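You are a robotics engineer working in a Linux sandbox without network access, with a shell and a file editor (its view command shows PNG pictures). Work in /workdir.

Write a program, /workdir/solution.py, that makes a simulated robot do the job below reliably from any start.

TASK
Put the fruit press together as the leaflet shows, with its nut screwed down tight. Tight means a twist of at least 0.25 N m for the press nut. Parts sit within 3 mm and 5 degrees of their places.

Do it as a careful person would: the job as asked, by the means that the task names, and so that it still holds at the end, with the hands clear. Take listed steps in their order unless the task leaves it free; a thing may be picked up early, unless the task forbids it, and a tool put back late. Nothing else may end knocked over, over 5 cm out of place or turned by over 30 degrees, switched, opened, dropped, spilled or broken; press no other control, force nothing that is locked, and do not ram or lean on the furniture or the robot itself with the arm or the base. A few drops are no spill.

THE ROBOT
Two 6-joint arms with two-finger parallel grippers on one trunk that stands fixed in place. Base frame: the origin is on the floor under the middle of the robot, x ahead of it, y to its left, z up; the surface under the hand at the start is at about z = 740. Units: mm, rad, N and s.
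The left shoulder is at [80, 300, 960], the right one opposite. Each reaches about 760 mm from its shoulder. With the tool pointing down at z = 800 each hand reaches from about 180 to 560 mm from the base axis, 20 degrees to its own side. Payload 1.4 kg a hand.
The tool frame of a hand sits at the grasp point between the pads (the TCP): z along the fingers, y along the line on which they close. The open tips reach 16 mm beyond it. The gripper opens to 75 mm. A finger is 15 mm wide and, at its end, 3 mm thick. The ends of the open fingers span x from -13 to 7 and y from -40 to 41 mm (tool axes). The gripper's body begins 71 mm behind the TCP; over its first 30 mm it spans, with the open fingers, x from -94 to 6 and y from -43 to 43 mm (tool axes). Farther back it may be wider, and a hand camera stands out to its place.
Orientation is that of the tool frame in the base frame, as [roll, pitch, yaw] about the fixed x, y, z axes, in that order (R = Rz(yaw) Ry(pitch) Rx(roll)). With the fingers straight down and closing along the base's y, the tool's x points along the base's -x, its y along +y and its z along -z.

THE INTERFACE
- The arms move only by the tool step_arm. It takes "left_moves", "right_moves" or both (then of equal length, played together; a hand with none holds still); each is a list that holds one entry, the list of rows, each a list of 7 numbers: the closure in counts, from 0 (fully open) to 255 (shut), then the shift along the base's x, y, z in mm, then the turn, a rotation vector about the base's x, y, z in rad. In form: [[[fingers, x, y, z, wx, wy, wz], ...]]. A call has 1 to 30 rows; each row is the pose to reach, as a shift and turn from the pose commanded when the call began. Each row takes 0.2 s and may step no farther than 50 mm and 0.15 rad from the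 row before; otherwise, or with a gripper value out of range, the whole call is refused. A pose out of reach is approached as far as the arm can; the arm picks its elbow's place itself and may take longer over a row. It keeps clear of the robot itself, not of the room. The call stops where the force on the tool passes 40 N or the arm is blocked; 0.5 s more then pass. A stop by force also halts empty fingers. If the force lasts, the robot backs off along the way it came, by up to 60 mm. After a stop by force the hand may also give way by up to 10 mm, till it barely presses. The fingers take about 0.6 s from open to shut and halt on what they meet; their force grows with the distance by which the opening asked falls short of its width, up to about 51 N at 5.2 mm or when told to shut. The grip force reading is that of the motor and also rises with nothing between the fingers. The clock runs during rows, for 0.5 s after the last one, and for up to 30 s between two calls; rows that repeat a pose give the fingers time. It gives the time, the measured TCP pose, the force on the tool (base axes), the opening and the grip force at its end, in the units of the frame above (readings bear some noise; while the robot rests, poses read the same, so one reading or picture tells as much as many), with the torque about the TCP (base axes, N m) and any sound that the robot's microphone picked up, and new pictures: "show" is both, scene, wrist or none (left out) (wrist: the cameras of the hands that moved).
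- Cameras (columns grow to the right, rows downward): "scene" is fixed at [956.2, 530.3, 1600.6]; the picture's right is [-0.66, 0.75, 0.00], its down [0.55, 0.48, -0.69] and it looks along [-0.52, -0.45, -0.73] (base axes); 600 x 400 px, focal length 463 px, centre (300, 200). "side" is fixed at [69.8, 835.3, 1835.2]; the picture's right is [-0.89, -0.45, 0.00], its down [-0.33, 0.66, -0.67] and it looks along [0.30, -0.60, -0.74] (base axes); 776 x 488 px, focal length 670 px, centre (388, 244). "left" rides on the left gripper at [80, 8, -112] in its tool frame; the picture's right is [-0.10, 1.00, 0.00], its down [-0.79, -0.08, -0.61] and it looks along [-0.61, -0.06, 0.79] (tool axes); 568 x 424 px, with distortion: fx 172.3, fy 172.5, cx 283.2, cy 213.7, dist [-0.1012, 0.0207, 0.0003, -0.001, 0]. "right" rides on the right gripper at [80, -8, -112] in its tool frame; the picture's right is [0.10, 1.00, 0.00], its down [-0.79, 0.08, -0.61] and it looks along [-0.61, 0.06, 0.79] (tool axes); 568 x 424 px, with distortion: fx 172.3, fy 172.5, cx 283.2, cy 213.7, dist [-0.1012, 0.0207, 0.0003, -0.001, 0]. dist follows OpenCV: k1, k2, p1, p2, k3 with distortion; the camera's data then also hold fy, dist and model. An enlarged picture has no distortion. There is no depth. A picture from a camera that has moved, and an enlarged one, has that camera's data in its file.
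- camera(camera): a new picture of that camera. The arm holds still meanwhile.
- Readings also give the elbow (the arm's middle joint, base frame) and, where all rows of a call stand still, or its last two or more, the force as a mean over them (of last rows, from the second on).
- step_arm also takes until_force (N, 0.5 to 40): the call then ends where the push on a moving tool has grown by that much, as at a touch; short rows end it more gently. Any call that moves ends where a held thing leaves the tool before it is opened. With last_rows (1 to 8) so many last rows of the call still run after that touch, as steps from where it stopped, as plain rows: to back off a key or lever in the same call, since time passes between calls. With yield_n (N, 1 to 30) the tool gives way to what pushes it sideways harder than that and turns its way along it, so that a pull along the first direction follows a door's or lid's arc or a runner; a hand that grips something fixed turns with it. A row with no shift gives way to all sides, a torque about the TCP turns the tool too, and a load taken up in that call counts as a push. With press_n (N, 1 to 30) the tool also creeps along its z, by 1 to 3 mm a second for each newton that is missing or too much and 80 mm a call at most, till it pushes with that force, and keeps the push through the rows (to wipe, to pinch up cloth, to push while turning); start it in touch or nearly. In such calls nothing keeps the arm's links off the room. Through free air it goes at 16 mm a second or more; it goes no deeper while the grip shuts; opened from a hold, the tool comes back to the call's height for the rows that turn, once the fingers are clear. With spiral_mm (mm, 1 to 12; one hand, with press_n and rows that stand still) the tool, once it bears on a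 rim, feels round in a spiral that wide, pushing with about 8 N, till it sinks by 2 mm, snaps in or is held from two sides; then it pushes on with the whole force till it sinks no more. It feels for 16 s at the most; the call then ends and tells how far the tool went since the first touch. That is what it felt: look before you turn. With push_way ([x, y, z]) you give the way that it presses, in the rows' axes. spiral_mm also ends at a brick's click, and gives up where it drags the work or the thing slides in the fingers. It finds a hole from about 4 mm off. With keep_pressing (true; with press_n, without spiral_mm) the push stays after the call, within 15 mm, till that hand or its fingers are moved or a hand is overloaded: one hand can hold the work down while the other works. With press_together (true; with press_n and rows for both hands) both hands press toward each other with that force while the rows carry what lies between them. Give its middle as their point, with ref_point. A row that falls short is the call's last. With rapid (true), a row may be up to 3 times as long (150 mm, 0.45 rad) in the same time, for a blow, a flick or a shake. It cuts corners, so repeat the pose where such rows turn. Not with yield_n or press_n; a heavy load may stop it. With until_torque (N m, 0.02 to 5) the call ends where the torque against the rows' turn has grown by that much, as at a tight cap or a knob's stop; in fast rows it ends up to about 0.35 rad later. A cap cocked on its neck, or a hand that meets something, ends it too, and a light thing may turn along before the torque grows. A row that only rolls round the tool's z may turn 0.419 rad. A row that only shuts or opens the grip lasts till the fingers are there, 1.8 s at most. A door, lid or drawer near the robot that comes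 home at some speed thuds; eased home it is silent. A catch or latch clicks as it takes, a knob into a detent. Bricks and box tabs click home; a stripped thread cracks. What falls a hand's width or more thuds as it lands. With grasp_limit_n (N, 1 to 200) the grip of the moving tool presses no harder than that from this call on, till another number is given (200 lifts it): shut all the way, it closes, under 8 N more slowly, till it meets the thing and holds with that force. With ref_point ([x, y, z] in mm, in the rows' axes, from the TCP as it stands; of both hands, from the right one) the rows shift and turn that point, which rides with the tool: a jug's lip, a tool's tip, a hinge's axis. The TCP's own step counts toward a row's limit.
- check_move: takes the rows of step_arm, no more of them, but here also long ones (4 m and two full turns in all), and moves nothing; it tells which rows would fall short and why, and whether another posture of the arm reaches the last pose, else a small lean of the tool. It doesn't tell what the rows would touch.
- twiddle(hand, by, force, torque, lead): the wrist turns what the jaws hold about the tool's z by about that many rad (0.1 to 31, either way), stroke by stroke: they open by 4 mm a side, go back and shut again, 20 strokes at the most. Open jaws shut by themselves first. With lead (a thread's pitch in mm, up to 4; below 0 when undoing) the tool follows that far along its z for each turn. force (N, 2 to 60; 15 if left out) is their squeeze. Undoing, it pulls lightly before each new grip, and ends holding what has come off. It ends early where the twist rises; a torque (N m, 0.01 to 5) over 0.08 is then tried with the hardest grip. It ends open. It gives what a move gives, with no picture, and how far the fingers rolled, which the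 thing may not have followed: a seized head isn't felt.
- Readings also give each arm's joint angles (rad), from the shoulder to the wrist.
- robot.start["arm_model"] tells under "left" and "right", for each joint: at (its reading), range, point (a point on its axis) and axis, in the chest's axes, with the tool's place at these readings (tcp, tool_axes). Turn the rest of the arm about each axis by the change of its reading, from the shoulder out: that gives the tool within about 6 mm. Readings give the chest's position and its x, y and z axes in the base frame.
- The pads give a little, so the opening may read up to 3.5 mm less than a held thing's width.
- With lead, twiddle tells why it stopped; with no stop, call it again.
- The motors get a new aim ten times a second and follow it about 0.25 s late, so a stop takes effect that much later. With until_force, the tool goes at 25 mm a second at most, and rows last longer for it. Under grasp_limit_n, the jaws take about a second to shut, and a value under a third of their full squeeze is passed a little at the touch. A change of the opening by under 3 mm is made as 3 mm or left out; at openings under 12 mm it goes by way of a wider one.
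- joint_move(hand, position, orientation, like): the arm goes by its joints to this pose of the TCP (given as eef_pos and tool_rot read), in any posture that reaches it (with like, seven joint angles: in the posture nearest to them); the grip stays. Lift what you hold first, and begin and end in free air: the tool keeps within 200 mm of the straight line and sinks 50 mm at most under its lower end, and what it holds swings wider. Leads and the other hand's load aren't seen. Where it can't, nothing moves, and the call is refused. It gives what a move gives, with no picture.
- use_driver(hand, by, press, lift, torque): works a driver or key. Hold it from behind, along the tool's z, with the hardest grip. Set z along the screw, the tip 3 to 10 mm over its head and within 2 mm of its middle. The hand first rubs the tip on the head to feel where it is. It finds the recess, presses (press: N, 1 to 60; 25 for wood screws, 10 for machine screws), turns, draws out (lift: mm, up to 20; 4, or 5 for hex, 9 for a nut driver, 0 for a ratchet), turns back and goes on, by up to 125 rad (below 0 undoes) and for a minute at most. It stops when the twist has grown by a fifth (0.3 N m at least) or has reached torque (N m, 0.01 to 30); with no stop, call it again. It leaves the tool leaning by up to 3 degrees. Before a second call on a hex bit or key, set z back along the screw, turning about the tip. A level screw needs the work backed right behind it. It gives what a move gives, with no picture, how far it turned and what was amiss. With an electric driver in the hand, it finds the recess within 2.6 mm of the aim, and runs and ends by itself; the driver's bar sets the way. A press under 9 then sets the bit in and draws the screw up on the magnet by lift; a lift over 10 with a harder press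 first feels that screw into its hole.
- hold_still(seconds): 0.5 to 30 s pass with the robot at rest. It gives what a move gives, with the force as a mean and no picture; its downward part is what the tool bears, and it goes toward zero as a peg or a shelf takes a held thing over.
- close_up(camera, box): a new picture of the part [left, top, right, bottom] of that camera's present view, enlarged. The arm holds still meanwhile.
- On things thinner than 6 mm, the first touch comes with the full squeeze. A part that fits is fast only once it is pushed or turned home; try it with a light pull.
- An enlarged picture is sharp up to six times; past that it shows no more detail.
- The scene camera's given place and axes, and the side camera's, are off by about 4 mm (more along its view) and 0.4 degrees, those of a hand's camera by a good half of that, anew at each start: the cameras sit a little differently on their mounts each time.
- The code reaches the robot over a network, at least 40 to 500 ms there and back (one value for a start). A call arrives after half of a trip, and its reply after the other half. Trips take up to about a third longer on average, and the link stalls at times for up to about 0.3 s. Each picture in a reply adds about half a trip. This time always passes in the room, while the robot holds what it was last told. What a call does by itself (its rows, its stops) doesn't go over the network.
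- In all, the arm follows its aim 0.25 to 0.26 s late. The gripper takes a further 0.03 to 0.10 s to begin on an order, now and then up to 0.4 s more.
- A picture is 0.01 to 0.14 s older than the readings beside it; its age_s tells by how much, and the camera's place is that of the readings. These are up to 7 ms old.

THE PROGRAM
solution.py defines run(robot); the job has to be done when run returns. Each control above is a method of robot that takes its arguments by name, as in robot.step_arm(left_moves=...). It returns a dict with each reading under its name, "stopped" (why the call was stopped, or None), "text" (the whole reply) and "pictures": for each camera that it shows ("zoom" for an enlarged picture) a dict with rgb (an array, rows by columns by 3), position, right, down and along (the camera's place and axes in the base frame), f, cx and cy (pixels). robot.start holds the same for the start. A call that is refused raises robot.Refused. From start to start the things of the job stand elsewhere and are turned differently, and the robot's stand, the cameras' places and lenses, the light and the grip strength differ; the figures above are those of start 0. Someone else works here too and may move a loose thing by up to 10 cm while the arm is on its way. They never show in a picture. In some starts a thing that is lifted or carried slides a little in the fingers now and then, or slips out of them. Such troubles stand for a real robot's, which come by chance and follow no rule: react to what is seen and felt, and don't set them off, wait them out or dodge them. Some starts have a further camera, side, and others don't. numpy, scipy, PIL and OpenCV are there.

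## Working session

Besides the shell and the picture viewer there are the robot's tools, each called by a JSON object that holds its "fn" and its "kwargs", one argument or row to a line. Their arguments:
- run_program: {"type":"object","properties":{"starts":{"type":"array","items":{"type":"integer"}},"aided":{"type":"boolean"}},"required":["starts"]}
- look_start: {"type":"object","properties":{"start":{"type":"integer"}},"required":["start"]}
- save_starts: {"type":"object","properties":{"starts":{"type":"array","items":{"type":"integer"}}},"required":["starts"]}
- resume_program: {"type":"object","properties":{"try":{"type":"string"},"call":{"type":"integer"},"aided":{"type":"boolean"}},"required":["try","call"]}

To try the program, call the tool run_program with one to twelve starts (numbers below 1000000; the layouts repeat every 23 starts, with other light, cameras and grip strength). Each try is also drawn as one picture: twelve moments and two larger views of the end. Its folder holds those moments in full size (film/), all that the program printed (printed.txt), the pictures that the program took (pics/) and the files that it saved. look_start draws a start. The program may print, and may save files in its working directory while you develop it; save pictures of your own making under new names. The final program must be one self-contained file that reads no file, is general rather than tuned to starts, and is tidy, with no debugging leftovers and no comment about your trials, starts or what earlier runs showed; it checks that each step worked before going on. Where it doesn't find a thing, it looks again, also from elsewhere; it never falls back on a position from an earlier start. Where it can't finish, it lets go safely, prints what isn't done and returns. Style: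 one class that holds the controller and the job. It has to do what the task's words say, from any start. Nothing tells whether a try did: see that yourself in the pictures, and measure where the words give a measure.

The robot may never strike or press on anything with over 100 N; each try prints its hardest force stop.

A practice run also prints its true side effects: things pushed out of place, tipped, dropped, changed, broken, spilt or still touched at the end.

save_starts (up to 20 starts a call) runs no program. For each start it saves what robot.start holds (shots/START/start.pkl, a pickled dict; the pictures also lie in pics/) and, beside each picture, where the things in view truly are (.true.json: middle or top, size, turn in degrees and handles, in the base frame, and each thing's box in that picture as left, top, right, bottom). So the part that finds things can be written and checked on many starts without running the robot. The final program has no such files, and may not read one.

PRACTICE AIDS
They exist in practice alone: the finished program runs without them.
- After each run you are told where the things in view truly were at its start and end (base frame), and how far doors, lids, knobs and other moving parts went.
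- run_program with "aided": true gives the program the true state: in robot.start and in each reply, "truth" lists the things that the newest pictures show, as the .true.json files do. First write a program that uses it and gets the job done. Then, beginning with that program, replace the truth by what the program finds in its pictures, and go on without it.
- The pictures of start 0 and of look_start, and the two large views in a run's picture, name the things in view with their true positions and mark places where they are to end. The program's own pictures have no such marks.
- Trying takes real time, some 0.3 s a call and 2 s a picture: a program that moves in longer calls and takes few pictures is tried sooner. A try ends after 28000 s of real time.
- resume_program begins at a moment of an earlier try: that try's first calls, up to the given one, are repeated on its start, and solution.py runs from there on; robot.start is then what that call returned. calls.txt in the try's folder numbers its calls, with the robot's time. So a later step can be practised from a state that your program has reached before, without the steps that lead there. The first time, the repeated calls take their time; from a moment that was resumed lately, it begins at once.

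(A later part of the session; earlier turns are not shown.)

```bash
cd /workdir; cat src/c_parts.py
```

```text
# ----------------------------------------------------------------------------------------------------- gripper

PAD, TIP = np.array([-2.0, 0, 9]), np.array([0.0, 0, 15])  # in the tool frame
FINGERTIP = np.array([(-6, 0, 16), (6.5, 0, 16)])

# A finger's sections in the tool frame: z, back x, front x, inner y and outer y (from the pad's face).
FINGER = np.array([(16, -7.4, 5.8, 0.4, 2.2), (10, -9.6, 6.5, 0, 3.4), (-2, -20.5, 5.4, 0.2, 5.9),
                   (-20, -36.1, 7.8, 1.3, 8.8), (-42, -57.6, 6.6, 3.0, 19.5), (-60, -94, 7, 3, 25)])


@cache
def gripper_shape(opening):
    rings = [level(rect(back, front, opening / 2 + inner, opening / 2 + outer), z) for z, back, front, inner, outer in FINGER]
    finger = join([loft([rings[i + 1], rings[i]], RUBBER, 2.0) for i in range(len(rings) - 1)])
    finger = join([plain(finger), only_marks(finger, (np.abs(finger.marks[:, 1, 2]) > 0.1) & (finger.marks[:, 0, 2] > -30))])
    body = [box(-94, 8, -64, 64, -88, -57, RUBBER), box(-10, 70, -9, 9, -130, -112, RUBBER)]
    return join([finger, mirrored(finger), *map(plain, body)])


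@cache
def gripper_balls(opening):
    """Balls (x, y, z, radius) that fill the gripper and its camera."""
    balls = []
    for z in (14.7, 11.5, 8, 4, 0, -4, -8.5, -13, -18, -24, -31, -39, -49):
        radius = np.interp(-z, [-16, 9, 25, 36, 46], [2.4, 7, 13, 18, 25]) / 2
        back = np.interp(-z, [-16, 4, 20, 34, 41, 49], [-6, -20, -35, -50, -60, -90])
        xs = np.linspace(7 - radius, back + 1.3 * radius, int((7 - back) / max(3.5, 1.3 * radius)) + 1)
        balls += [(x, side * (opening / 2 + radius), z, radius) for x in xs for side in (1, -1)]
    balls += [(x, y, -73, 14) for x in (-83, -63, -44, -24, -4) for y in (-33, -11, 11, 33)]
    balls += [(-44, 0, -100, 32), (-44, 0, -130, 32), (-44, 0, -170, 42), (-82, 0, -97, 17), (86, 0, -118, 20)]
    return np.array(balls + [(x, 0, -121, 9) for x in range(-10, 70, 14)])


def placed_balls(tools, balls):
    return balls[:, :3] @ tools[:, :3, :3].transpose(0, 2, 1) + tools[:, None, :3, 3]


def arm_balls(hand, q, tools, balls):
    """For many postures: the centres of the balls on the tool and of some that fill the forearm, and their radii."""
    points = chain(hand, q)[1]
    forearm = np.linspace(points[:, 2], points[:, 3], 6, axis=1)
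    return np.hstack([placed_balls(tools, balls), forearm]), np.r_[balls[:, 3], np.full(6, 40.0)]


def clearance(centres, radii, obstacles, far=30.0, bench=1.0):
    """For each set of balls (sets x balls x 3), its least distance to the (solid, pose) pairs and to the bench, where
    the distance to the bench counts that many times."""
    x, y, z = np.moveaxis(centres, -1, 0).copy()
    least, reach = (bench * (z - BENCH_Z - radii)).min(1, initial=far), radii + far
    west, east, south, north, under = x - reach, x + reach, y - reach, y + reach, z - reach
    for solid, T in obstacles:
        corners = apply(T, np.vstack(solid.corners))
        low, high = corners.min(0), corners.max(0)
        near = (under < high[2]) & (east > low[0]) & (west < high[0]) & (north > low[1]) & (south < high[1])
        sets, balls = np.nonzero(near)
        if len(sets):
            np.minimum.at(least, sets, gaps(solid, apply(inv(T), centres[sets, balls])) - radii[balls])
    return least


def fits_around(solid, T, opening):
    """Whether the open gripper at that pose keeps off a solid, with some play between its fingers."""
    balls = gripper_balls(opening - 6)
    return (gaps(solid, apply(T, balls[:, :3])) - balls[:, 3]).min() > -0.8


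def may_rest(part, T, obstacles):
    """Whether a part at that pose touches the bench or an obstacle without running into any."""
    points = apply(T, np.vstack([part.skin, part.core]))
    return -4 < clearance(points[None], np.zeros(len(points)), obstacles, bench=0.6)[0] < 7


def over(tools, height, axial=False):
    """Tool poses drawn back by that height: upward, though not along the closing line, or else along the fingers."""
    closing = tools[..., :3, 1]
    way = np.where(np.expand_dims(axial, -1), -tools[..., :3, 2], UP - closing * closing[..., 2:])
    return shifted(tools, height * unit(way))


def arm_shape(hand, q):
    """Rough solids for an arm's links."""
    T, points, axes = chain(hand, q)
    ends = [*points[1:5], apply(T, [-44, 0, -88])]
    links = []
    for a, b, across in zip(ends, ends[1:], [*axes[1:4], T[:3, 1]]):
        along = unit(b - a)
        link = plain(box(-42, 42, -42, 42, -30, np.linalg.norm(b - a) + 10, RUBBER, step=np.inf))
        links.append(moved(link, pose(a, np.column_stack([np.cross(across, along), across, along]))))
    return join(links)


def arm_obstacles(hand, q, T, opening):
    """An arm in that posture, with its tool at T, as the other hand has to keep off it."""
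    camera = box(66, 106, -20, 20, -138, -98, RUBBER, step=np.inf)
    return [(arm_shape(hand, q), np.eye(4)), (grown(join([gripper_shape(round(opening)), camera]), 7), T)]


# ------------------------------------------------------------------------------------------------------- parts
# A part's origin lies under its middle, on what it stands on. The base's x points away from its spout.

FLOOR, WALL_TOP, SPINDLE_TOP = 45.0, 65.6, 165.4
PLATE_TOP = FLOOR + 22
BLOCK_TOP = PLATE_TOP + 66
STAVE_TOP = FLOOR + 100
NUT_SEAT = BLOCK_TOP + 16
BAR_HEIGHT, CRANK_RADIUS = 29.6, 48.0  # on the nut
RACK_SLOTS = 42.0 * np.arange(-2, 3)
GAP_TO_TAKE, GAP_TO_LEAVE = 14.0, 8.0  # how much wider than a part the fingers open


def drum(radius, z0, z1, look=BENCH):
    return plain(lathe([(0, z0), (radius, z0), (radius, z1), (0, z1)], look))


def base_shape():
    wall = lathe([(95.2, FLOOR), (98.5, 41.2), (100.5, 41.2), (102.33, 65), (98.1, 65)], RED, (-2.977, 2.977), 4)
    outer = (wall.marks[:, 0, 2] > 60) | (np.hypot(*wall.marks[:, 0, :2].T) > 100)
    pocket = join([box(57.87, 61.91, -11, 11, FLOOR, WALL_TOP, RED), box(72.42, 77.56, -11, 11, FLOOR, WALL_TOP, RED)])
    divider = loft([level([(65.6, -3.5), (74.05, -6.1), (74.05, 6.1), (65.6, 3.5)], z) for z in (FLOOR, 65.8)], RED)
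    foot = box(95, 126.1, -13.6, 13.6, 0, 6.4, RED)
    half = join([box(-135.3, -98, 15.73, 19.44, FLOOR, 65, RED), box(-112.95, -109.05, 11, 15.73, FLOOR, 64, RED),
                 box(-121.8, -117.85, 11, 15.73, FLOOR, 64, RED), box(-2, 2, 8.9, 58, FLOOR, 53, RED)])
    return join([plain(wall), only_marks(wall, outer), drum(100, 41.2, FLOOR, RED), half, mirrored(half),
                 box(-135.3, -95, -19.3, 19.3, 41.2, FLOOR, RED),
                 around(join([moved(pocket, standing(yaw=np.pi / 10)), divider]), 10),
                 around(join([plain(foot), only_marks(foot, foot.marks[:, 0, 0] > 110)]), 3), drum(8.16, FLOOR, 99.6, RED),
                 lathe([(0, 99.6), (8.16, 99.6), (8.16, 163), (4.4, SPINDLE_TOP), (0, SPINDLE_TOP)], STEEL)])


def plate_shape():
    angles = np.arccos(3 / 56) * np.linspace(-1, 1, 31)
    arc = list(56.1 * np.column_stack([np.cos(angles), np.sin(angles)]))

    def slab(outline, step=np.inf):
        return loft([level(outline, 0), level(outline, 22)], OAK, step)

    side = join([slab([(3, 10), (55, 10)] + arc[18::2]), box(5, 28, 39.1, 46.1, 22, 29.7, OAK, top=(2, 2))])
    return join([only_marks(slab(arc + [(3.1, 9.9), (9.8, 9.9), (9.8, -9.9), (3.1, -9.9)], 3.0)), side, mirrored(side),
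                 slab([(9.8, -10), (55, -10), (56, 0), (55, 10), (9.8, 10)]), box(16, 49.8, -12.1, 12.1, 22, 42, OAK)])


def rack_shape():
    ends = zip([-101.8, *(RACK_SLOTS + 5.9)], [*(RACK_SLOTS - 5.9), 101.8])
    return join([box(-101.8, 101.8, -30, 30, 0, 7, PINE, step=4)] + [box(a, b, -30, 30, 7, 27.4, PINE) for a, b in ends])


def holder_shape():
    return join([box(-20.7, 20.7, -25, 25, 0, 7, PINE), around(box(2.9, 20.7, -25, 25, 7, 17.5, PINE), 2)])


def hoop_shape():
    lip = lathe([(62.7, 20), (77.2, 20), (77.2, 22), (62.7, 22)], STEEL, step=5)
    shown = (lip.marks[:, 0, 2] > 21) | (np.hypot(*lip.marks[:, 0, :2].T) < 64)
    return join([plain(lip), only_marks(lip, shown), plain(lathe([(75.2, 0), (77.2, 0), (77.2, 20), (75.2, 20)], STEEL))])


def collar_shape():
    return join([lathe([(8.73, 0), (18.05, 0), (18.05, 16), (8.73, 16)], IRON),
                 lathe([(17, 0), (28.05, 0), (28.05, 8.9), (17, 8.9)], IRON)])


def nut_shape():
    bar = lathe([(0, 17), (6.1, 17), (6.1, 58.2), (3.8, 60.5), (0, 60.5)], STEEL)
    return join([lathe([(0, 0), (17, 0), (17, 36.5), (12.8, 40.7), (0, 40.7)], RED, step=2),
                 around(moved(bar, pose([0, 0, BAR_HEIGHT], about(1, np.pi / 2))), 2)])


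def tool_turn(yaw, lean):
    """The tool pointing down, leaned forward about its closing line, then turned about the vertical."""
    return about(2, yaw) @ about(1, -np.asarray(lean)) @ DOWNWARD


def grips(closing, width, places, heights, cost=0.0, rest=np.eye(4), slant=0.0, axial=False):
    """Grips on a part that rests so: at that yaw of the closing line, with the pads over each of the places and the
    fingertips at each of the heights. With a slant, which reaches farther, the closing line slopes and the part swings
    into line about its top edge as the fingers shut; if axial, they come along their length instead of straight down.
    Each grip is the tool's pose in the part's frame and its opening as it comes, the same as it holds, how little it
    is liked, and whether it is axial."""
    leans = np.radians(range(-50, 71, 5))
    for yaw, lean, xy, height in product((closing - np.pi / 2, closing + np.pi / 2), leans, places, heights):
        R = tool_turn(yaw, lean)
        pad = np.r_[xy, height - ((FINGERTIP - PAD) @ R.T)[:, 2].min()]
        come = inv(rest) @ pose(pad, rot(slant * about(2, closing)[:, 1]) @ R) @ pose(-PAD)
        hold = inv(rest) @ pose(pad + 18 * abs(slant) * UP, R) @ pose(-PAD)
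        off_centre = np.linalg.norm(xy - np.mean(places, 0))
        yield (come, round(min(width + GAP_TO_TAKE + 55 * abs(slant), 75)), hold, width,
               cost + 0.8 * (lean - 0.2) ** 2 + 0.01 * off_centre + 0.04 * (height - heights[0]), axial)


def kind(name, shape, turns, solid=None, mass=0.0, ways=(), approach=(), **traits):
    """A kind of part. turns: how often in a full turn it looks alike. solid: what stands in the hand's way. ways: the
    grips on it. approach: the stops (aside along its x, height) on the way into its place, the last one just over its
    guides. Further traits: fits, how often in a turn it fits its place; lying, the poses that it may fall over into;
    flips, whether it looks alike upside down; give, how far it may shift and swing in a sound grip; slides, whether
    its place leaves it play; drop, the height from which it is let go."""
    solid = solid or plain(shape)
    skin = np.vstack([shape.marks[:, 0]] + solid.corners)
    low, high = skin.min(0), skin.max(0)
    core = np.random.default_rng(0).uniform(low, high, (3000, 3))
    traits = {'fits': turns, 'lying': [], 'flips': False, 'give': (1.5, 0.022), 'slides': False, 'drop': 0, **traits}
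    part = SimpleNamespace(**traits, name=name, shape=shape, turns=turns, solid=solid, mass=mass,
                           skin=skin[np.unique((skin / 9).round(), axis=0, return_index=True)[1]],
                           core=core[gaps(shape, core) < 0][:60], middle=(low + high) / 2,
                           size=np.linalg.norm(high - low) / 2, approach=np.array([(x, 0, z) for x, z in approach]))
    part.rests = [pose(-part.middle * [1, 1, 0])] + part.lying
    part.likes = turned(turns)
    if part.flips:
        part.likes = np.vstack([part.likes, part.likes @ pose(2 * part.middle, about(0, np.pi))])
    columns = zip(*(grip for way in ways for grip in way if fits_around(solid, *grip[:2])))
    names = 'comes', 'spans', 'holds', 'widths', 'costs', 'axial'
    part.grips = SimpleNamespace(**dict(zip(names, map(np.array, columns))))
    return part


def loaded(stand, part, places, turns=1):
    """A stand with parts at those places in it, as one thing to look for."""
    pieces = [(stand, np.eye(4))] + [(part, T) for T in places]
    return kind(part.name, join([moved(piece.shape, T) for piece, T in pieces]), turns, stand.solid, pieces=pieces)


def tipped(axis, length, thickness):
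    """The pose on the bench of a box of that length that has fallen over about that axis."""
    R = about(axis, np.pi / 2)
    return pose(thickness / 2 * UP - R @ (length / 2 * UP), R)


def upside_down(height):
    return pose(height * UP, about(0, np.pi))


def along_x(*xs):
    return [(x, 0) for x in xs]


def along_y(*ys):
    return [(0, y) for y in ys]


BASE = kind('base', base_shape(), 1, join([
    around(loft([level([(55, -15), (101, -27), (101, 27), (55, 15)], z) for z in (40, 66)], RED), 12), drum(60, 40, 54),
    drum(8.3, 54, SPINDLE_TOP), box(-136, -95, -20, 20, 40, 65.5, RED),
    around(join([box(80, 105, -14, 14, 0, 40, RED), box(95, 127, -14, 14, 0, 12, RED)]), 3)]))
RACK = kind('rack', rack_shape(), 2, box(-102, 102, -30, 30, 0, 28, PINE))
HOLDER = kind('holder', holder_shape(), 2, box(-21, 21, -25, 25, 0, 18, PINE))
STRAINER = kind('strainer', box(-1.6, 1.6, -14.9, 14.9, 0, 36, STEEL, step=2), 2, None, 0.02,
                [grips(0, 3, along_y(-4, 0, 4), [23.5]), grips(0, 3, along_y(-12, 12), [23.5], 0.6, axial=True),
                 grips(np.pi / 2, 30, along_x(12, 9, 0), [0.6], 0.3, tipped(1, 36, 3.2))],
                [(0, 34), (0, 23)], lying=[tipped(1, 36, 3.2)], flips=True, give=(1.0, 0.015))
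PLATE_ON_EDGE = pose(-3 * UP, about(1, -np.pi / 2))
PLATE = kind('half plate', plate_shape(), 1, None, 0.08,
             [grips(np.pi / 2, 24, along_x(22, 27, 33, 38, 42), [25, 29, 32]),
              grips(0, 34, [(33, y) for y in (-8, -4, 0, 4, 8)], [25, 29], 0.3),
              grips(np.pi / 2, 7, list(product((11, 17), (-42.6, 42.6))), [22], 0.6),
              grips(0, 22, [(-11, y) for y in (-27, 27)], [30], 0.6, PLATE_ON_EDGE),
              grips(0, 52, [(29, y) for y in (-17, 17)], [23], 0.6, upside_down(42))],
             [(12, 40), (0, 25)], lying=[PLATE_ON_EDGE, upside_down(42)], slides=True)
BLOCK = kind('block', box(-12, 12, -40.1, 40.1, 0, 66, BEECH), 2, None, 0.09,
             [grips(0, 24, along_y(-34, -30, -23, -12, 0, 12, 23, 30, 34), [42, 48, 53]),
              *(grips(0, 24, along_y(-12, 0, 12), [34], 2.5 * abs(a), slant=a) for a in (-0.75, -0.6, 0.6, 0.75)),
              grips(np.pi / 2, 66, [(0, 0)], [56], 0.6, tipped(0, 66, 80.2)),
              grips(0, 66, along_y(28, 15, 0), [3, 8], 0.6, tipped(1, 66, 24))],
             [(8, 34), (0.5, 12)], lying=[tipped(0, 66, 80.2), tipped(1, 66, 24)], flips=True, slides=True)
STAVE = kind('stave', box(-5.05, 5.05, -16.5, 16.5, 0, 100, OAK, top=(1.8, 2), foot=(1.8, 2)), 2, None, 0.025,
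             [grips(0, 10, along_y(-6, -3, 0, 3, 6), [76, 80]), grips(np.pi / 2, 33, [(0, 0)], [78, 84], 0.3),
              grips(np.pi / 2, 33, along_x(40, 32, 16, 0), [1.5], 0.6, tipped(1, 100, 10.1)),
              grips(0, 10, along_y(40, 20, 0), [16], 0.9, tipped(0, 100, 33))],
             [(0, 36), (0, 24)], lying=[tipped(1, 100, 10.1), tipped(0, 100, 33)], flips=True, give=(0.7, 0.007))
HOOP = kind('hoop', hoop_shape(), 36, None, 0.2, [grips(0, 14.5, [(70, 0)], [10])], [(0, 34), (0, 23)],
            give=(1.5, 0.05), slides=True, drop=8)
COLLAR = kind('collar', collar_shape(), 24, join([drum(28, 0, 9), drum(18, 9, 16)]), 0.2,
              [grips(0, 36, [(0, 0)], [8.5]), grips(0, 56, [(0, 0)], [4], 0.6, upside_down(16))],
              [(0, 48), (0, 37)], lying=[upside_down(16)])
NUT_ON_SIDE = pose([0, 20, 17], about(0, np.pi / 2))
NUT = kind('nut', nut_shape(), 2, join([drum(17, 0, 41), box(-60.5, 60.5, -6, 6, 23.5, 35.7, STEEL)]), 0.29,
           [grips(np.pi / 2, 34, [(0, 0)], [14, 26]), grips(np.pi / 2, 34, [(0, 0)], [27], 0.6, upside_down(40.7)),
            grips(np.pi / 2, 12, [(x, 20 - BAR_HEIGHT) for x in (-37, 37)], [9], 0.9, NUT_ON_SIDE)],
           [(0, 19), (0, 9)], lying=[NUT_ON_SIDE, upside_down(40.7)], fits=24)

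# Stands, with the places of what they hold at the start.
STANDS = [(RACK, STAVE, [standing(x, 0, 8) for x in RACK_SLOTS]), (HOLDER, STRAINER, [standing(z=8)])]
DECK = [(-130, -440), (163, -440), (170, -433), (170, 433), (163, 440), (-130, 440)]
TRUNK = join([drum(60, 100, 900, RUBBER), loft([level(DECK, 48), level(DECK, 122)], RUBBER, np.inf),
              *(moved(drum(63, 100, 330, RUBBER), pose(point * [1, 1, 0])) for point in SHOULDER.values())])
LEAFLET_ZONE = loft([level(rect(190, 500, -320, 230), 0), level(rect(350, 400, -320, 230), 250)], BENCH, np.inf)

# The leaflet's steps: each part and its place on the base.
STAVE_ANGLES = np.radians([18, -18, 54, -54, -90, 90, 126, -126, 162, -162])
STEPS = ([(STRAINER, standing(-115.4, 0, FLOOR))]
         + [(PLATE, standing(0, 0, FLOOR, yaw)) for yaw in (0, np.pi)]
         + [(BLOCK, standing(yaw=yaw) @ standing(25.5, 0, PLATE_TOP)) for yaw in (np.pi / 2, -np.pi / 2)]
         + [(STAVE, standing(yaw=yaw) @ standing(67.2, 0, FLOOR)) for yaw in STAVE_ANGLES]
         + [(HOOP, standing(z=STAVE_TOP - 19)), (COLLAR, standing(z=BLOCK_TOP)), (NUT, standing(z=SPINDLE_TOP - 5))])
```

```bash
cd /workdir; cat src/d_vision.py
```

```text
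# ------------------------------------------------------------------------------------------------------ vision

def new_view(picture):
    """A picture as a pinhole view: colours, lens and the camera's pose."""
    rgb, f = picture['rgb'], picture['f']
    centre = np.array([picture['cx'], picture['cy']]) - 0.5
    if picture.get('dist') is not None:
        lens, straight = (np.array([[f, 0, centre[0]], [0, fy, centre[1]], [0, 0, 1]]) for fy in (picture['fy'], f))
        rgb = cv2.undistort(rgb, lens, np.array(picture['dist'], float), None, straight)
    axes = Rotation.from_matrix(np.column_stack([picture['right'], picture['down'], picture['along']])).as_matrix()
    return SimpleNamespace(rgb=cv2.GaussianBlur(rgb.astype(np.float32), (0, 0), 0.7), f=f, centre=centre,
                           size=np.array(rgb.shape[1::-1]), camera=pose(picture['position'], axes), slopes={},
                           screens=[])


def project(view, points):
    P = apply(inv(view.camera), points)
    return view.centre + view.f * P[..., :2] / np.maximum(P[..., 2:], 1e-3), P[..., 2]


def sample(image, uv):
    flat = uv.reshape(-1, 2).astype(np.float32)
    padded = np.vstack([flat, np.zeros((1000 - len(flat) % 1000, 2), np.float32)]).reshape(-1, 1000, 2)
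    got = cv2.remap(image, padded, None, cv2.INTER_LINEAR, borderMode=cv2.BORDER_REPLICATE)
    return got.reshape(-1, *image.shape[2:])[:len(flat)].reshape(uv.shape[:-1] + image.shape[2:])


def first_hits(view, rays, shapes):
    """Distance, face normal and look of what the view's rays meet first: the bench, an arm or a (shape, pose) pair."""
    eye = view.camera[:3, 3]
    reach = (BENCH_Z - eye[2]) / np.minimum(rays[:, 2], -1e-6)
    normal, look = np.tile(UP, (len(rays), 1)), np.full(len(rays), BENCH)
    for shape, T in shapes + view.screens:
        t, n, seen = cast(shape, (eye - T[:3, 3]) @ T[:3, :3], rays @ T[:3, :3])
        nearer = t < reach
        reach[nearer], normal[nearer], look[nearer] = t[nearer], n[nearer] @ T[:3, :3].T, seen[nearer]
    return reach, normal, look


def visible_edges(view, shape, T, others):
    """The marks of a shape at T that the view shows among other (shape, pose) pairs, each with its place in the
    picture, the way out across it, and the change of colour to be expected that way."""
    eye, R = view.camera[:3, 3], T[:3, :3]
    marks, looks = marks_from(shape, apply(inv(T), eye))
    P, tangent, n1, n2 = apply(T, marks[:, 0]), marks[:, 1] @ R.T, marks[:, 2] @ R.T, marks[:, 3] @ R.T
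    ray = unit(P - eye)
    f1, f2 = -(n1 * ray).sum(1), -(n2 * ray).sum(1)
    swap = (f2 > f1)[:, None]
    n1, n2, f1, f2 = np.where(swap, n2, n1), np.where(swap, n1, n2), np.maximum(f1, f2), np.minimum(f1, f2)
    uv, depth = project(view, P)
    keep = (f1 > 0.02) & (depth > 20) & (uv > 4).all(1) & (uv < view.size - 5).all(1)
    keep &= (np.abs((tangent * ray).sum(1)) < 0.97) & (((n1 * n2).sum(1) < 0.8) | (f2 < 0))
    index = np.nonzero(keep)[0]
    P, uv, tangent, n1, n2, f2, ray, looks = (a[keep] for a in (P, uv, tangent, n1, n2, f2, ray, looks))
    beyond = np.cross(tangent, n1)
    across = unit(np.cross(tangent, ray))
    across *= np.sign((across * beyond).sum(1) * (beyond * n2).sum(1))[:, None]
    aim = P + 0.5 * np.where((f2 > 0)[:, None], unit(n1 + n2), across) - eye
    reach, normal, look = first_hits(view, unit(aim), [(shape, T)] + others)
    crease = f2 > 0.03
    normal[crease], look[crease] = n2[crease], looks[crease]
    change = LOOKS[look] - LOOKS[looks]
    change[:, 0] += 0.6 * (np.maximum(normal[:, 2], -0.3) - np.maximum(n1[:, 2], -0.3))
    strength = np.sqrt(change ** 2 @ TRUST)
    hidden = (reach < np.linalg.norm(aim, axis=1) - np.where(crease, 0.3, 1.6)) & (look != BENCH)
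    keep = ~hidden & (strength > 0.2)
    index, P, uv, across, tangent, change, strength = (a[keep] for a in (index, P, uv, across, tangent, change, strength))
    way = unit(project(view, P + 0.5 * tangent)[0] - uv)[:, ::-1] * [1, -1]
    way *= np.sign((way * (project(view, P + 0.5 * across)[0] - uv)).sum(1, keepdims=True))
    return SimpleNamespace(index=index, local=marks[index, 0], uv=uv, way=way,
                           weights=change * TRUST / (strength * (0.1 + 0.15 * strength))[:, None])


def pixel_motion(view, points, origin):
    """How points move in the picture (n x 2 x 6) when they are twisted about the origin."""
    Q = apply(inv(view.camera), points)
    slant = np.concatenate([np.tile(np.eye(2), (len(Q), 1, 1)), -(Q[:, :2] / Q[:, 2:])[..., None]], 2)
    shift = slant @ view.camera[:3, :3].T * (view.f / Q[:, 2])[:, None, None]
    return np.concatenate([shift, np.cross((points - origin)[:, None], shift)], 2)


def edge_peaks(view, edges, span):
    """Places within span pixels across each edge that show its change of colour, and how well (0 to 1)."""
    way = edges.way[:, None]
    line = edges.uv[:, None] + np.arange(-span - 2, span + 3)[:, None] * way
    colours = sum(sample(view.rgb, line + s * way[..., ::-1] * [1, -1]) for s in (-2, 0, 2)) / 3
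    mean = cv2.blur(colours, (13, 1), borderType=cv2.BORDER_REPLICATE)[:, 1:-1] + 12
    slope = np.einsum('nkc,nc->nk', (colours[:, 2:] - colours[:, :-2]) / mean, edges.weights @ CHANNELS)
    a, b, c = slope[:, :-2], slope[:, 1:-1], slope[:, 2:]
    places = np.arange(-span, span + 1) + np.clip(0.5 * (a - c) / np.minimum(a - 2 * b + c, -1e-6), -0.5, 0.5)
    return places, np.where((b >= a) & (b > c) & (b > 0.15), b ** 2 / (b ** 2 + 0.5), 0)


def nearest_peaks(places, scores, expected, spread):
    weights = scores * np.exp(-0.5 * ((places - expected[:, None]) / spread) ** 2)
    total = weights.sum(1)
    return (weights * places).sum(1) / np.maximum(total, 1e-9), total / (total + 0.15)


def agreement(view, edges, uv, blur):
    """For each placing uv (placings x marks x 2) of the edges, how well the blurred picture bears them out."""
    if blur not in view.slopes:
        shades = cv2.GaussianBlur(np.log(view.rgb + 12) @ CHANNELS.T.astype(np.float32), (0, 0), blur)
        view.slopes[blur] = [cv2.Sobel(shades, -1, 1 - k, k) * (blur / 8) for k in (0, 1)]
    slope = sum(np.einsum('pnc,nc->pn', sample(view.slopes[blur][k], uv), edges.weights * edges.way[:, k:k + 1])
                for k in (0, 1))
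    slope = np.maximum(slope, 0) ** 2
    return (slope / (slope + 0.5)).mean(1)


def thinned(edges, most):
    keep = np.linspace(0, len(edges.uv) - 1, min(most, len(edges.uv))).astype(int)
    return SimpleNamespace(**{key: value[keep] for key, value in vars(edges).items()})


def rough_fit(views, shape, T, cov, others):
    """The likeliest pose of a shape within its doubt, by trying many in ever narrower rounds."""
    root = np.linalg.cholesky(cov)
    seen = [(view, thinned(visible_edges(view, shape, T, others), 200)) for view in views]
    seen = [(view, e, pixel_motion(view, apply(T, e.local), T[:3, 3]) @ root) for view, e in seen if len(e.uv) > 5]
    if not seen:
        return T
    pixels = np.concatenate([motion.reshape(-1, 6) for _, _, motion in seen])
    power, ways = np.linalg.eigh(pixels.T @ pixels * 2 / len(pixels))
    power = np.sqrt(np.maximum(power, 1e-9))
    rng = np.random.default_rng(0)
    best = np.zeros((1, 6))
    for blur, reach in ((8, np.inf), (4, 8), (2, 4)) if power.max() > 16 else ((4, np.inf), (2, 4)):
        draws = rng.normal(size=(3000 if reach == np.inf else 1200, 6)) * np.minimum(1.3, reach / power) @ ways.T
        draws = np.vstack([best, best[rng.integers(len(best), size=len(draws))] + draws])
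        scores = sum(agreement(view, e, e.uv + np.einsum('nak,pk->pna', motion, draws), blur)
                     for view, e, motion in seen) / len(seen) - 0.003 * (draws ** 2).sum(1)
        best = draws[np.argsort(-scores)[:20]]
    return twist(T, root @ best[0])


def fit(views, shape, prior, cov, others, rough=True):
    """Fits a shape to the edges in the views. Gives its pose, what the edges tell about that pose (information), the
    share of its marks that they bear out (support) and the count of those in view."""
    T = rough_fit(views, shape, prior, cov, others) if rough else prior
    stiffness = np.linalg.inv(cov)
    information, support = np.zeros((6, 6)), np.zeros(0)
    for span, spreads in ((12, (5, 4, 3)), (7, (3, 2, 2)), (4, (1.5, 1.2, 1.2, 1.2))):
        seen = [(view, visible_edges(view, shape, T, others)) for view in views]
        seen = [(view, e, edge_peaks(view, e, span)) for view, e in seen if len(e.uv) > 3]
        for spread in np.repeat(spreads, 2) if seen else ():
            rows, misses, support = [], [], []
            for view, e, peaks in seen:
                points = apply(T, e.local)
                expected = ((project(view, points)[0] - e.uv) * e.way).sum(1)
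                found, weight = nearest_peaks(*peaks, expected, spread)
                rows.append(np.einsum('na,nak->nk', e.way, pixel_motion(view, points, T[:3, 3])))
                misses.append(found - expected)
                support.append(weight)
            rows, misses, support = np.vstack(rows), np.concatenate(misses), np.concatenate(support)
            weighted = rows.T * support / (2 * spread) ** 2
            information = weighted @ rows
            T = twist(T, np.linalg.solve(information + stiffness, 1.3 * weighted @ misses - stiffness @ offset(T, prior)))
    return SimpleNamespace(pose=T, information=information, support=support.sum() / (len(support) + 3),
                           count=len(support))


def in_frame(view, points):
    uv, depth = project(view, points)
    return (depth > 20) & (uv > 0).all(-1) & (uv < view.size).all(-1)


def colour_match(view, shape, T, shifts):
    """For each shift of a shape, the share of its solids at which the view shows their colour."""
    probes = slice(None, None, len(shape.looks) // 12 + 1)
    tints = LOOKS[shape.looks, 1:][probes]
    seen = sample(view.tints, project(view, apply(T, packed(shape)[1][probes]) + shifts[:, None])[0])
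    return (np.linalg.norm(seen - tints, axis=2) < np.maximum(0.65 * np.linalg.norm(tints, axis=1), 0.22)).mean(1)


def search(views, part, rest, places, most):
    """Likely poses of a part that rests (a pose on the bench) at any turn near one of the places, the best first."""
    count = int(np.ceil(2 * np.pi * part.size / part.turns / 15))
    cells = np.unique(places // 180, axis=0, return_inverse=True)[1].ravel()
    for view in views:
        view.tints = cv2.blur(np.log(view.rgb + 8) @ CHANNELS[1:].T.astype(np.float32), (3, 3))
        view.tints -= np.median(sample(view.tints, project(view, places)[0]), 0).clip(-0.15, 0.15)
    found = []
    for cell, yaw in product(np.unique(cells), 2 * np.pi / part.turns * np.arange(count) / count):
        T, shifts = standing(yaw=yaw) @ rest, places[cells == cell]
        scores = np.zeros(len(shifts))
        for view in views:
            match = colour_match(view, part.shape, T, shifts) * in_frame(view, apply(T, part.middle) + shifts)
            keep = match > 0.55
            if keep.any():
                near = shifts[keep].mean(0)
                edges = thinned(visible_edges(view, part.shape, shifted(T, near), []), 90)
                if len(edges.uv) > 10:
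                    blur = np.clip(round(4 * view.f / np.linalg.norm(near - view.camera[:3, 3])), 2, 8)
                    uv = project(view, apply(T, edges.local) + shifts[keep][:, None])[0]
                    scores[keep] += agreement(view, edges, uv, blur) * match[keep]
        found += [(scores[i], shifted(T, shifts[i])) for i in np.argsort(-scores)[:6] if scores[i] > 0]
    return distinct(part, [T for _, T in sorted(found, key=lambda item: -item[0])], most)


def colour_gauge(view, part, others):
    """A function that tells for sets of points how much better (-1 to 1) a part there would explain the view's
    colours than the known things do."""
    pixels = np.mgrid[1:view.size[0] - 1:3, 1:view.size[1] - 1:3].transpose(1, 2, 0)
    flat = pixels.reshape(-1, 2)
    reach, _, look = first_hits(view, unit(level((flat - view.centre) / view.f, 1)) @ view.camera[:3, :3].T, others)
    shades = np.log(sample(cv2.blur(view.rgb, (3, 3)), flat) + 8) @ CHANNELS.T
    shades -= np.median(shades - LOOKS[look], 0)
    own, known, weights = LOOKS[part.shape.looks[0]], LOOKS[look], TRUST * [0.5, 1, 1]
    gain = np.minimum((shades - known) ** 2 @ weights, 1) - (shades - own) ** 2 @ weights
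    gain = (gain / (np.minimum((own - known) ** 2 @ weights, 1) + 0.2)).clip(-1, 1)

    def gauge(points):
        cells = np.moveaxis(project(view, points)[0] // 3, -1, 0).clip(-1, 1000).astype(int)
        index = np.ravel_multi_index(cells, pixels.shape[:2], 'clip')
        shown = in_frame(view, points) & (np.linalg.norm(points - view.camera[:3, 3], axis=-1) < reach[index] + 2)
        return (gain[index] * shown).mean(-1)

    return gauge


def search_tumbled(gauge, part, places, most):
    """Likely poses of a part in any attitude over the places, by a colour gauge, the best first."""
    rng = np.random.default_rng(0)
    points = np.vstack([places + height * UP for height in range(4, 170, 6)])
    points = points[np.argsort(-gauge(points[:, None]))[:400]]
    R = Rotation.random(8000, random_state=0).as_matrix()
    middles = rng.choice(points, len(R)) + np.einsum('nab,nb->na', R, part.middle - rng.choice(part.core, len(R)))

    def scores(middles, R):
        core = middles[..., None, :] + (part.core - part.middle) @ np.swapaxes(R, -1, -2)
        return gauge(core) - np.maximum(BENCH_Z - core[..., 2].min(-1), 0) / 50

    keep = np.argsort(-scores(middles, R))[:40]
    middles, R = middles[keep], R[keep]
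    for spread in np.geomspace(8, 1, 12):
        steps = rng.normal(size=(2, 40, 50, 3)) * spread * np.linspace(0, 1, 50)[:, None]
        middles = middles[:, None] + steps[0]
        R = Rotation.from_rotvec(steps[1].reshape(-1, 3) / 20).as_matrix().reshape(40, 50, 3, 3) @ R[:, None]
        best = np.arange(40), scores(middles, R).argmax(1)
        middles, R = middles[best], R[best]
    return distinct(part, pose(middles - R @ part.middle, R)[np.argsort(-scores(middles, R))], most)


def likeness(part, T, S):
    """Of the poses in which a part looks as it does at T, the one nearest to S."""
    likes = T @ part.likes
    return likes[np.argmax((likes[:, :3, :3] * S[:3, :3]).sum((1, 2)))]


def apart(part, T, S):
    """The twist of a part's middle from the pose S to T, or to its likeness."""
    return offset(likeness(part, T, S) @ pose(part.middle), S @ pose(part.middle))


def distinct(part, poses, most):
    chosen = []
    for T in poses:
        if len(chosen) < most and all(np.linalg.norm(apart(part, T, S) * [1, 1, 1, 50, 50, 50]) > 16 for S in chosen):
            chosen.append(T)
    return chosen
```

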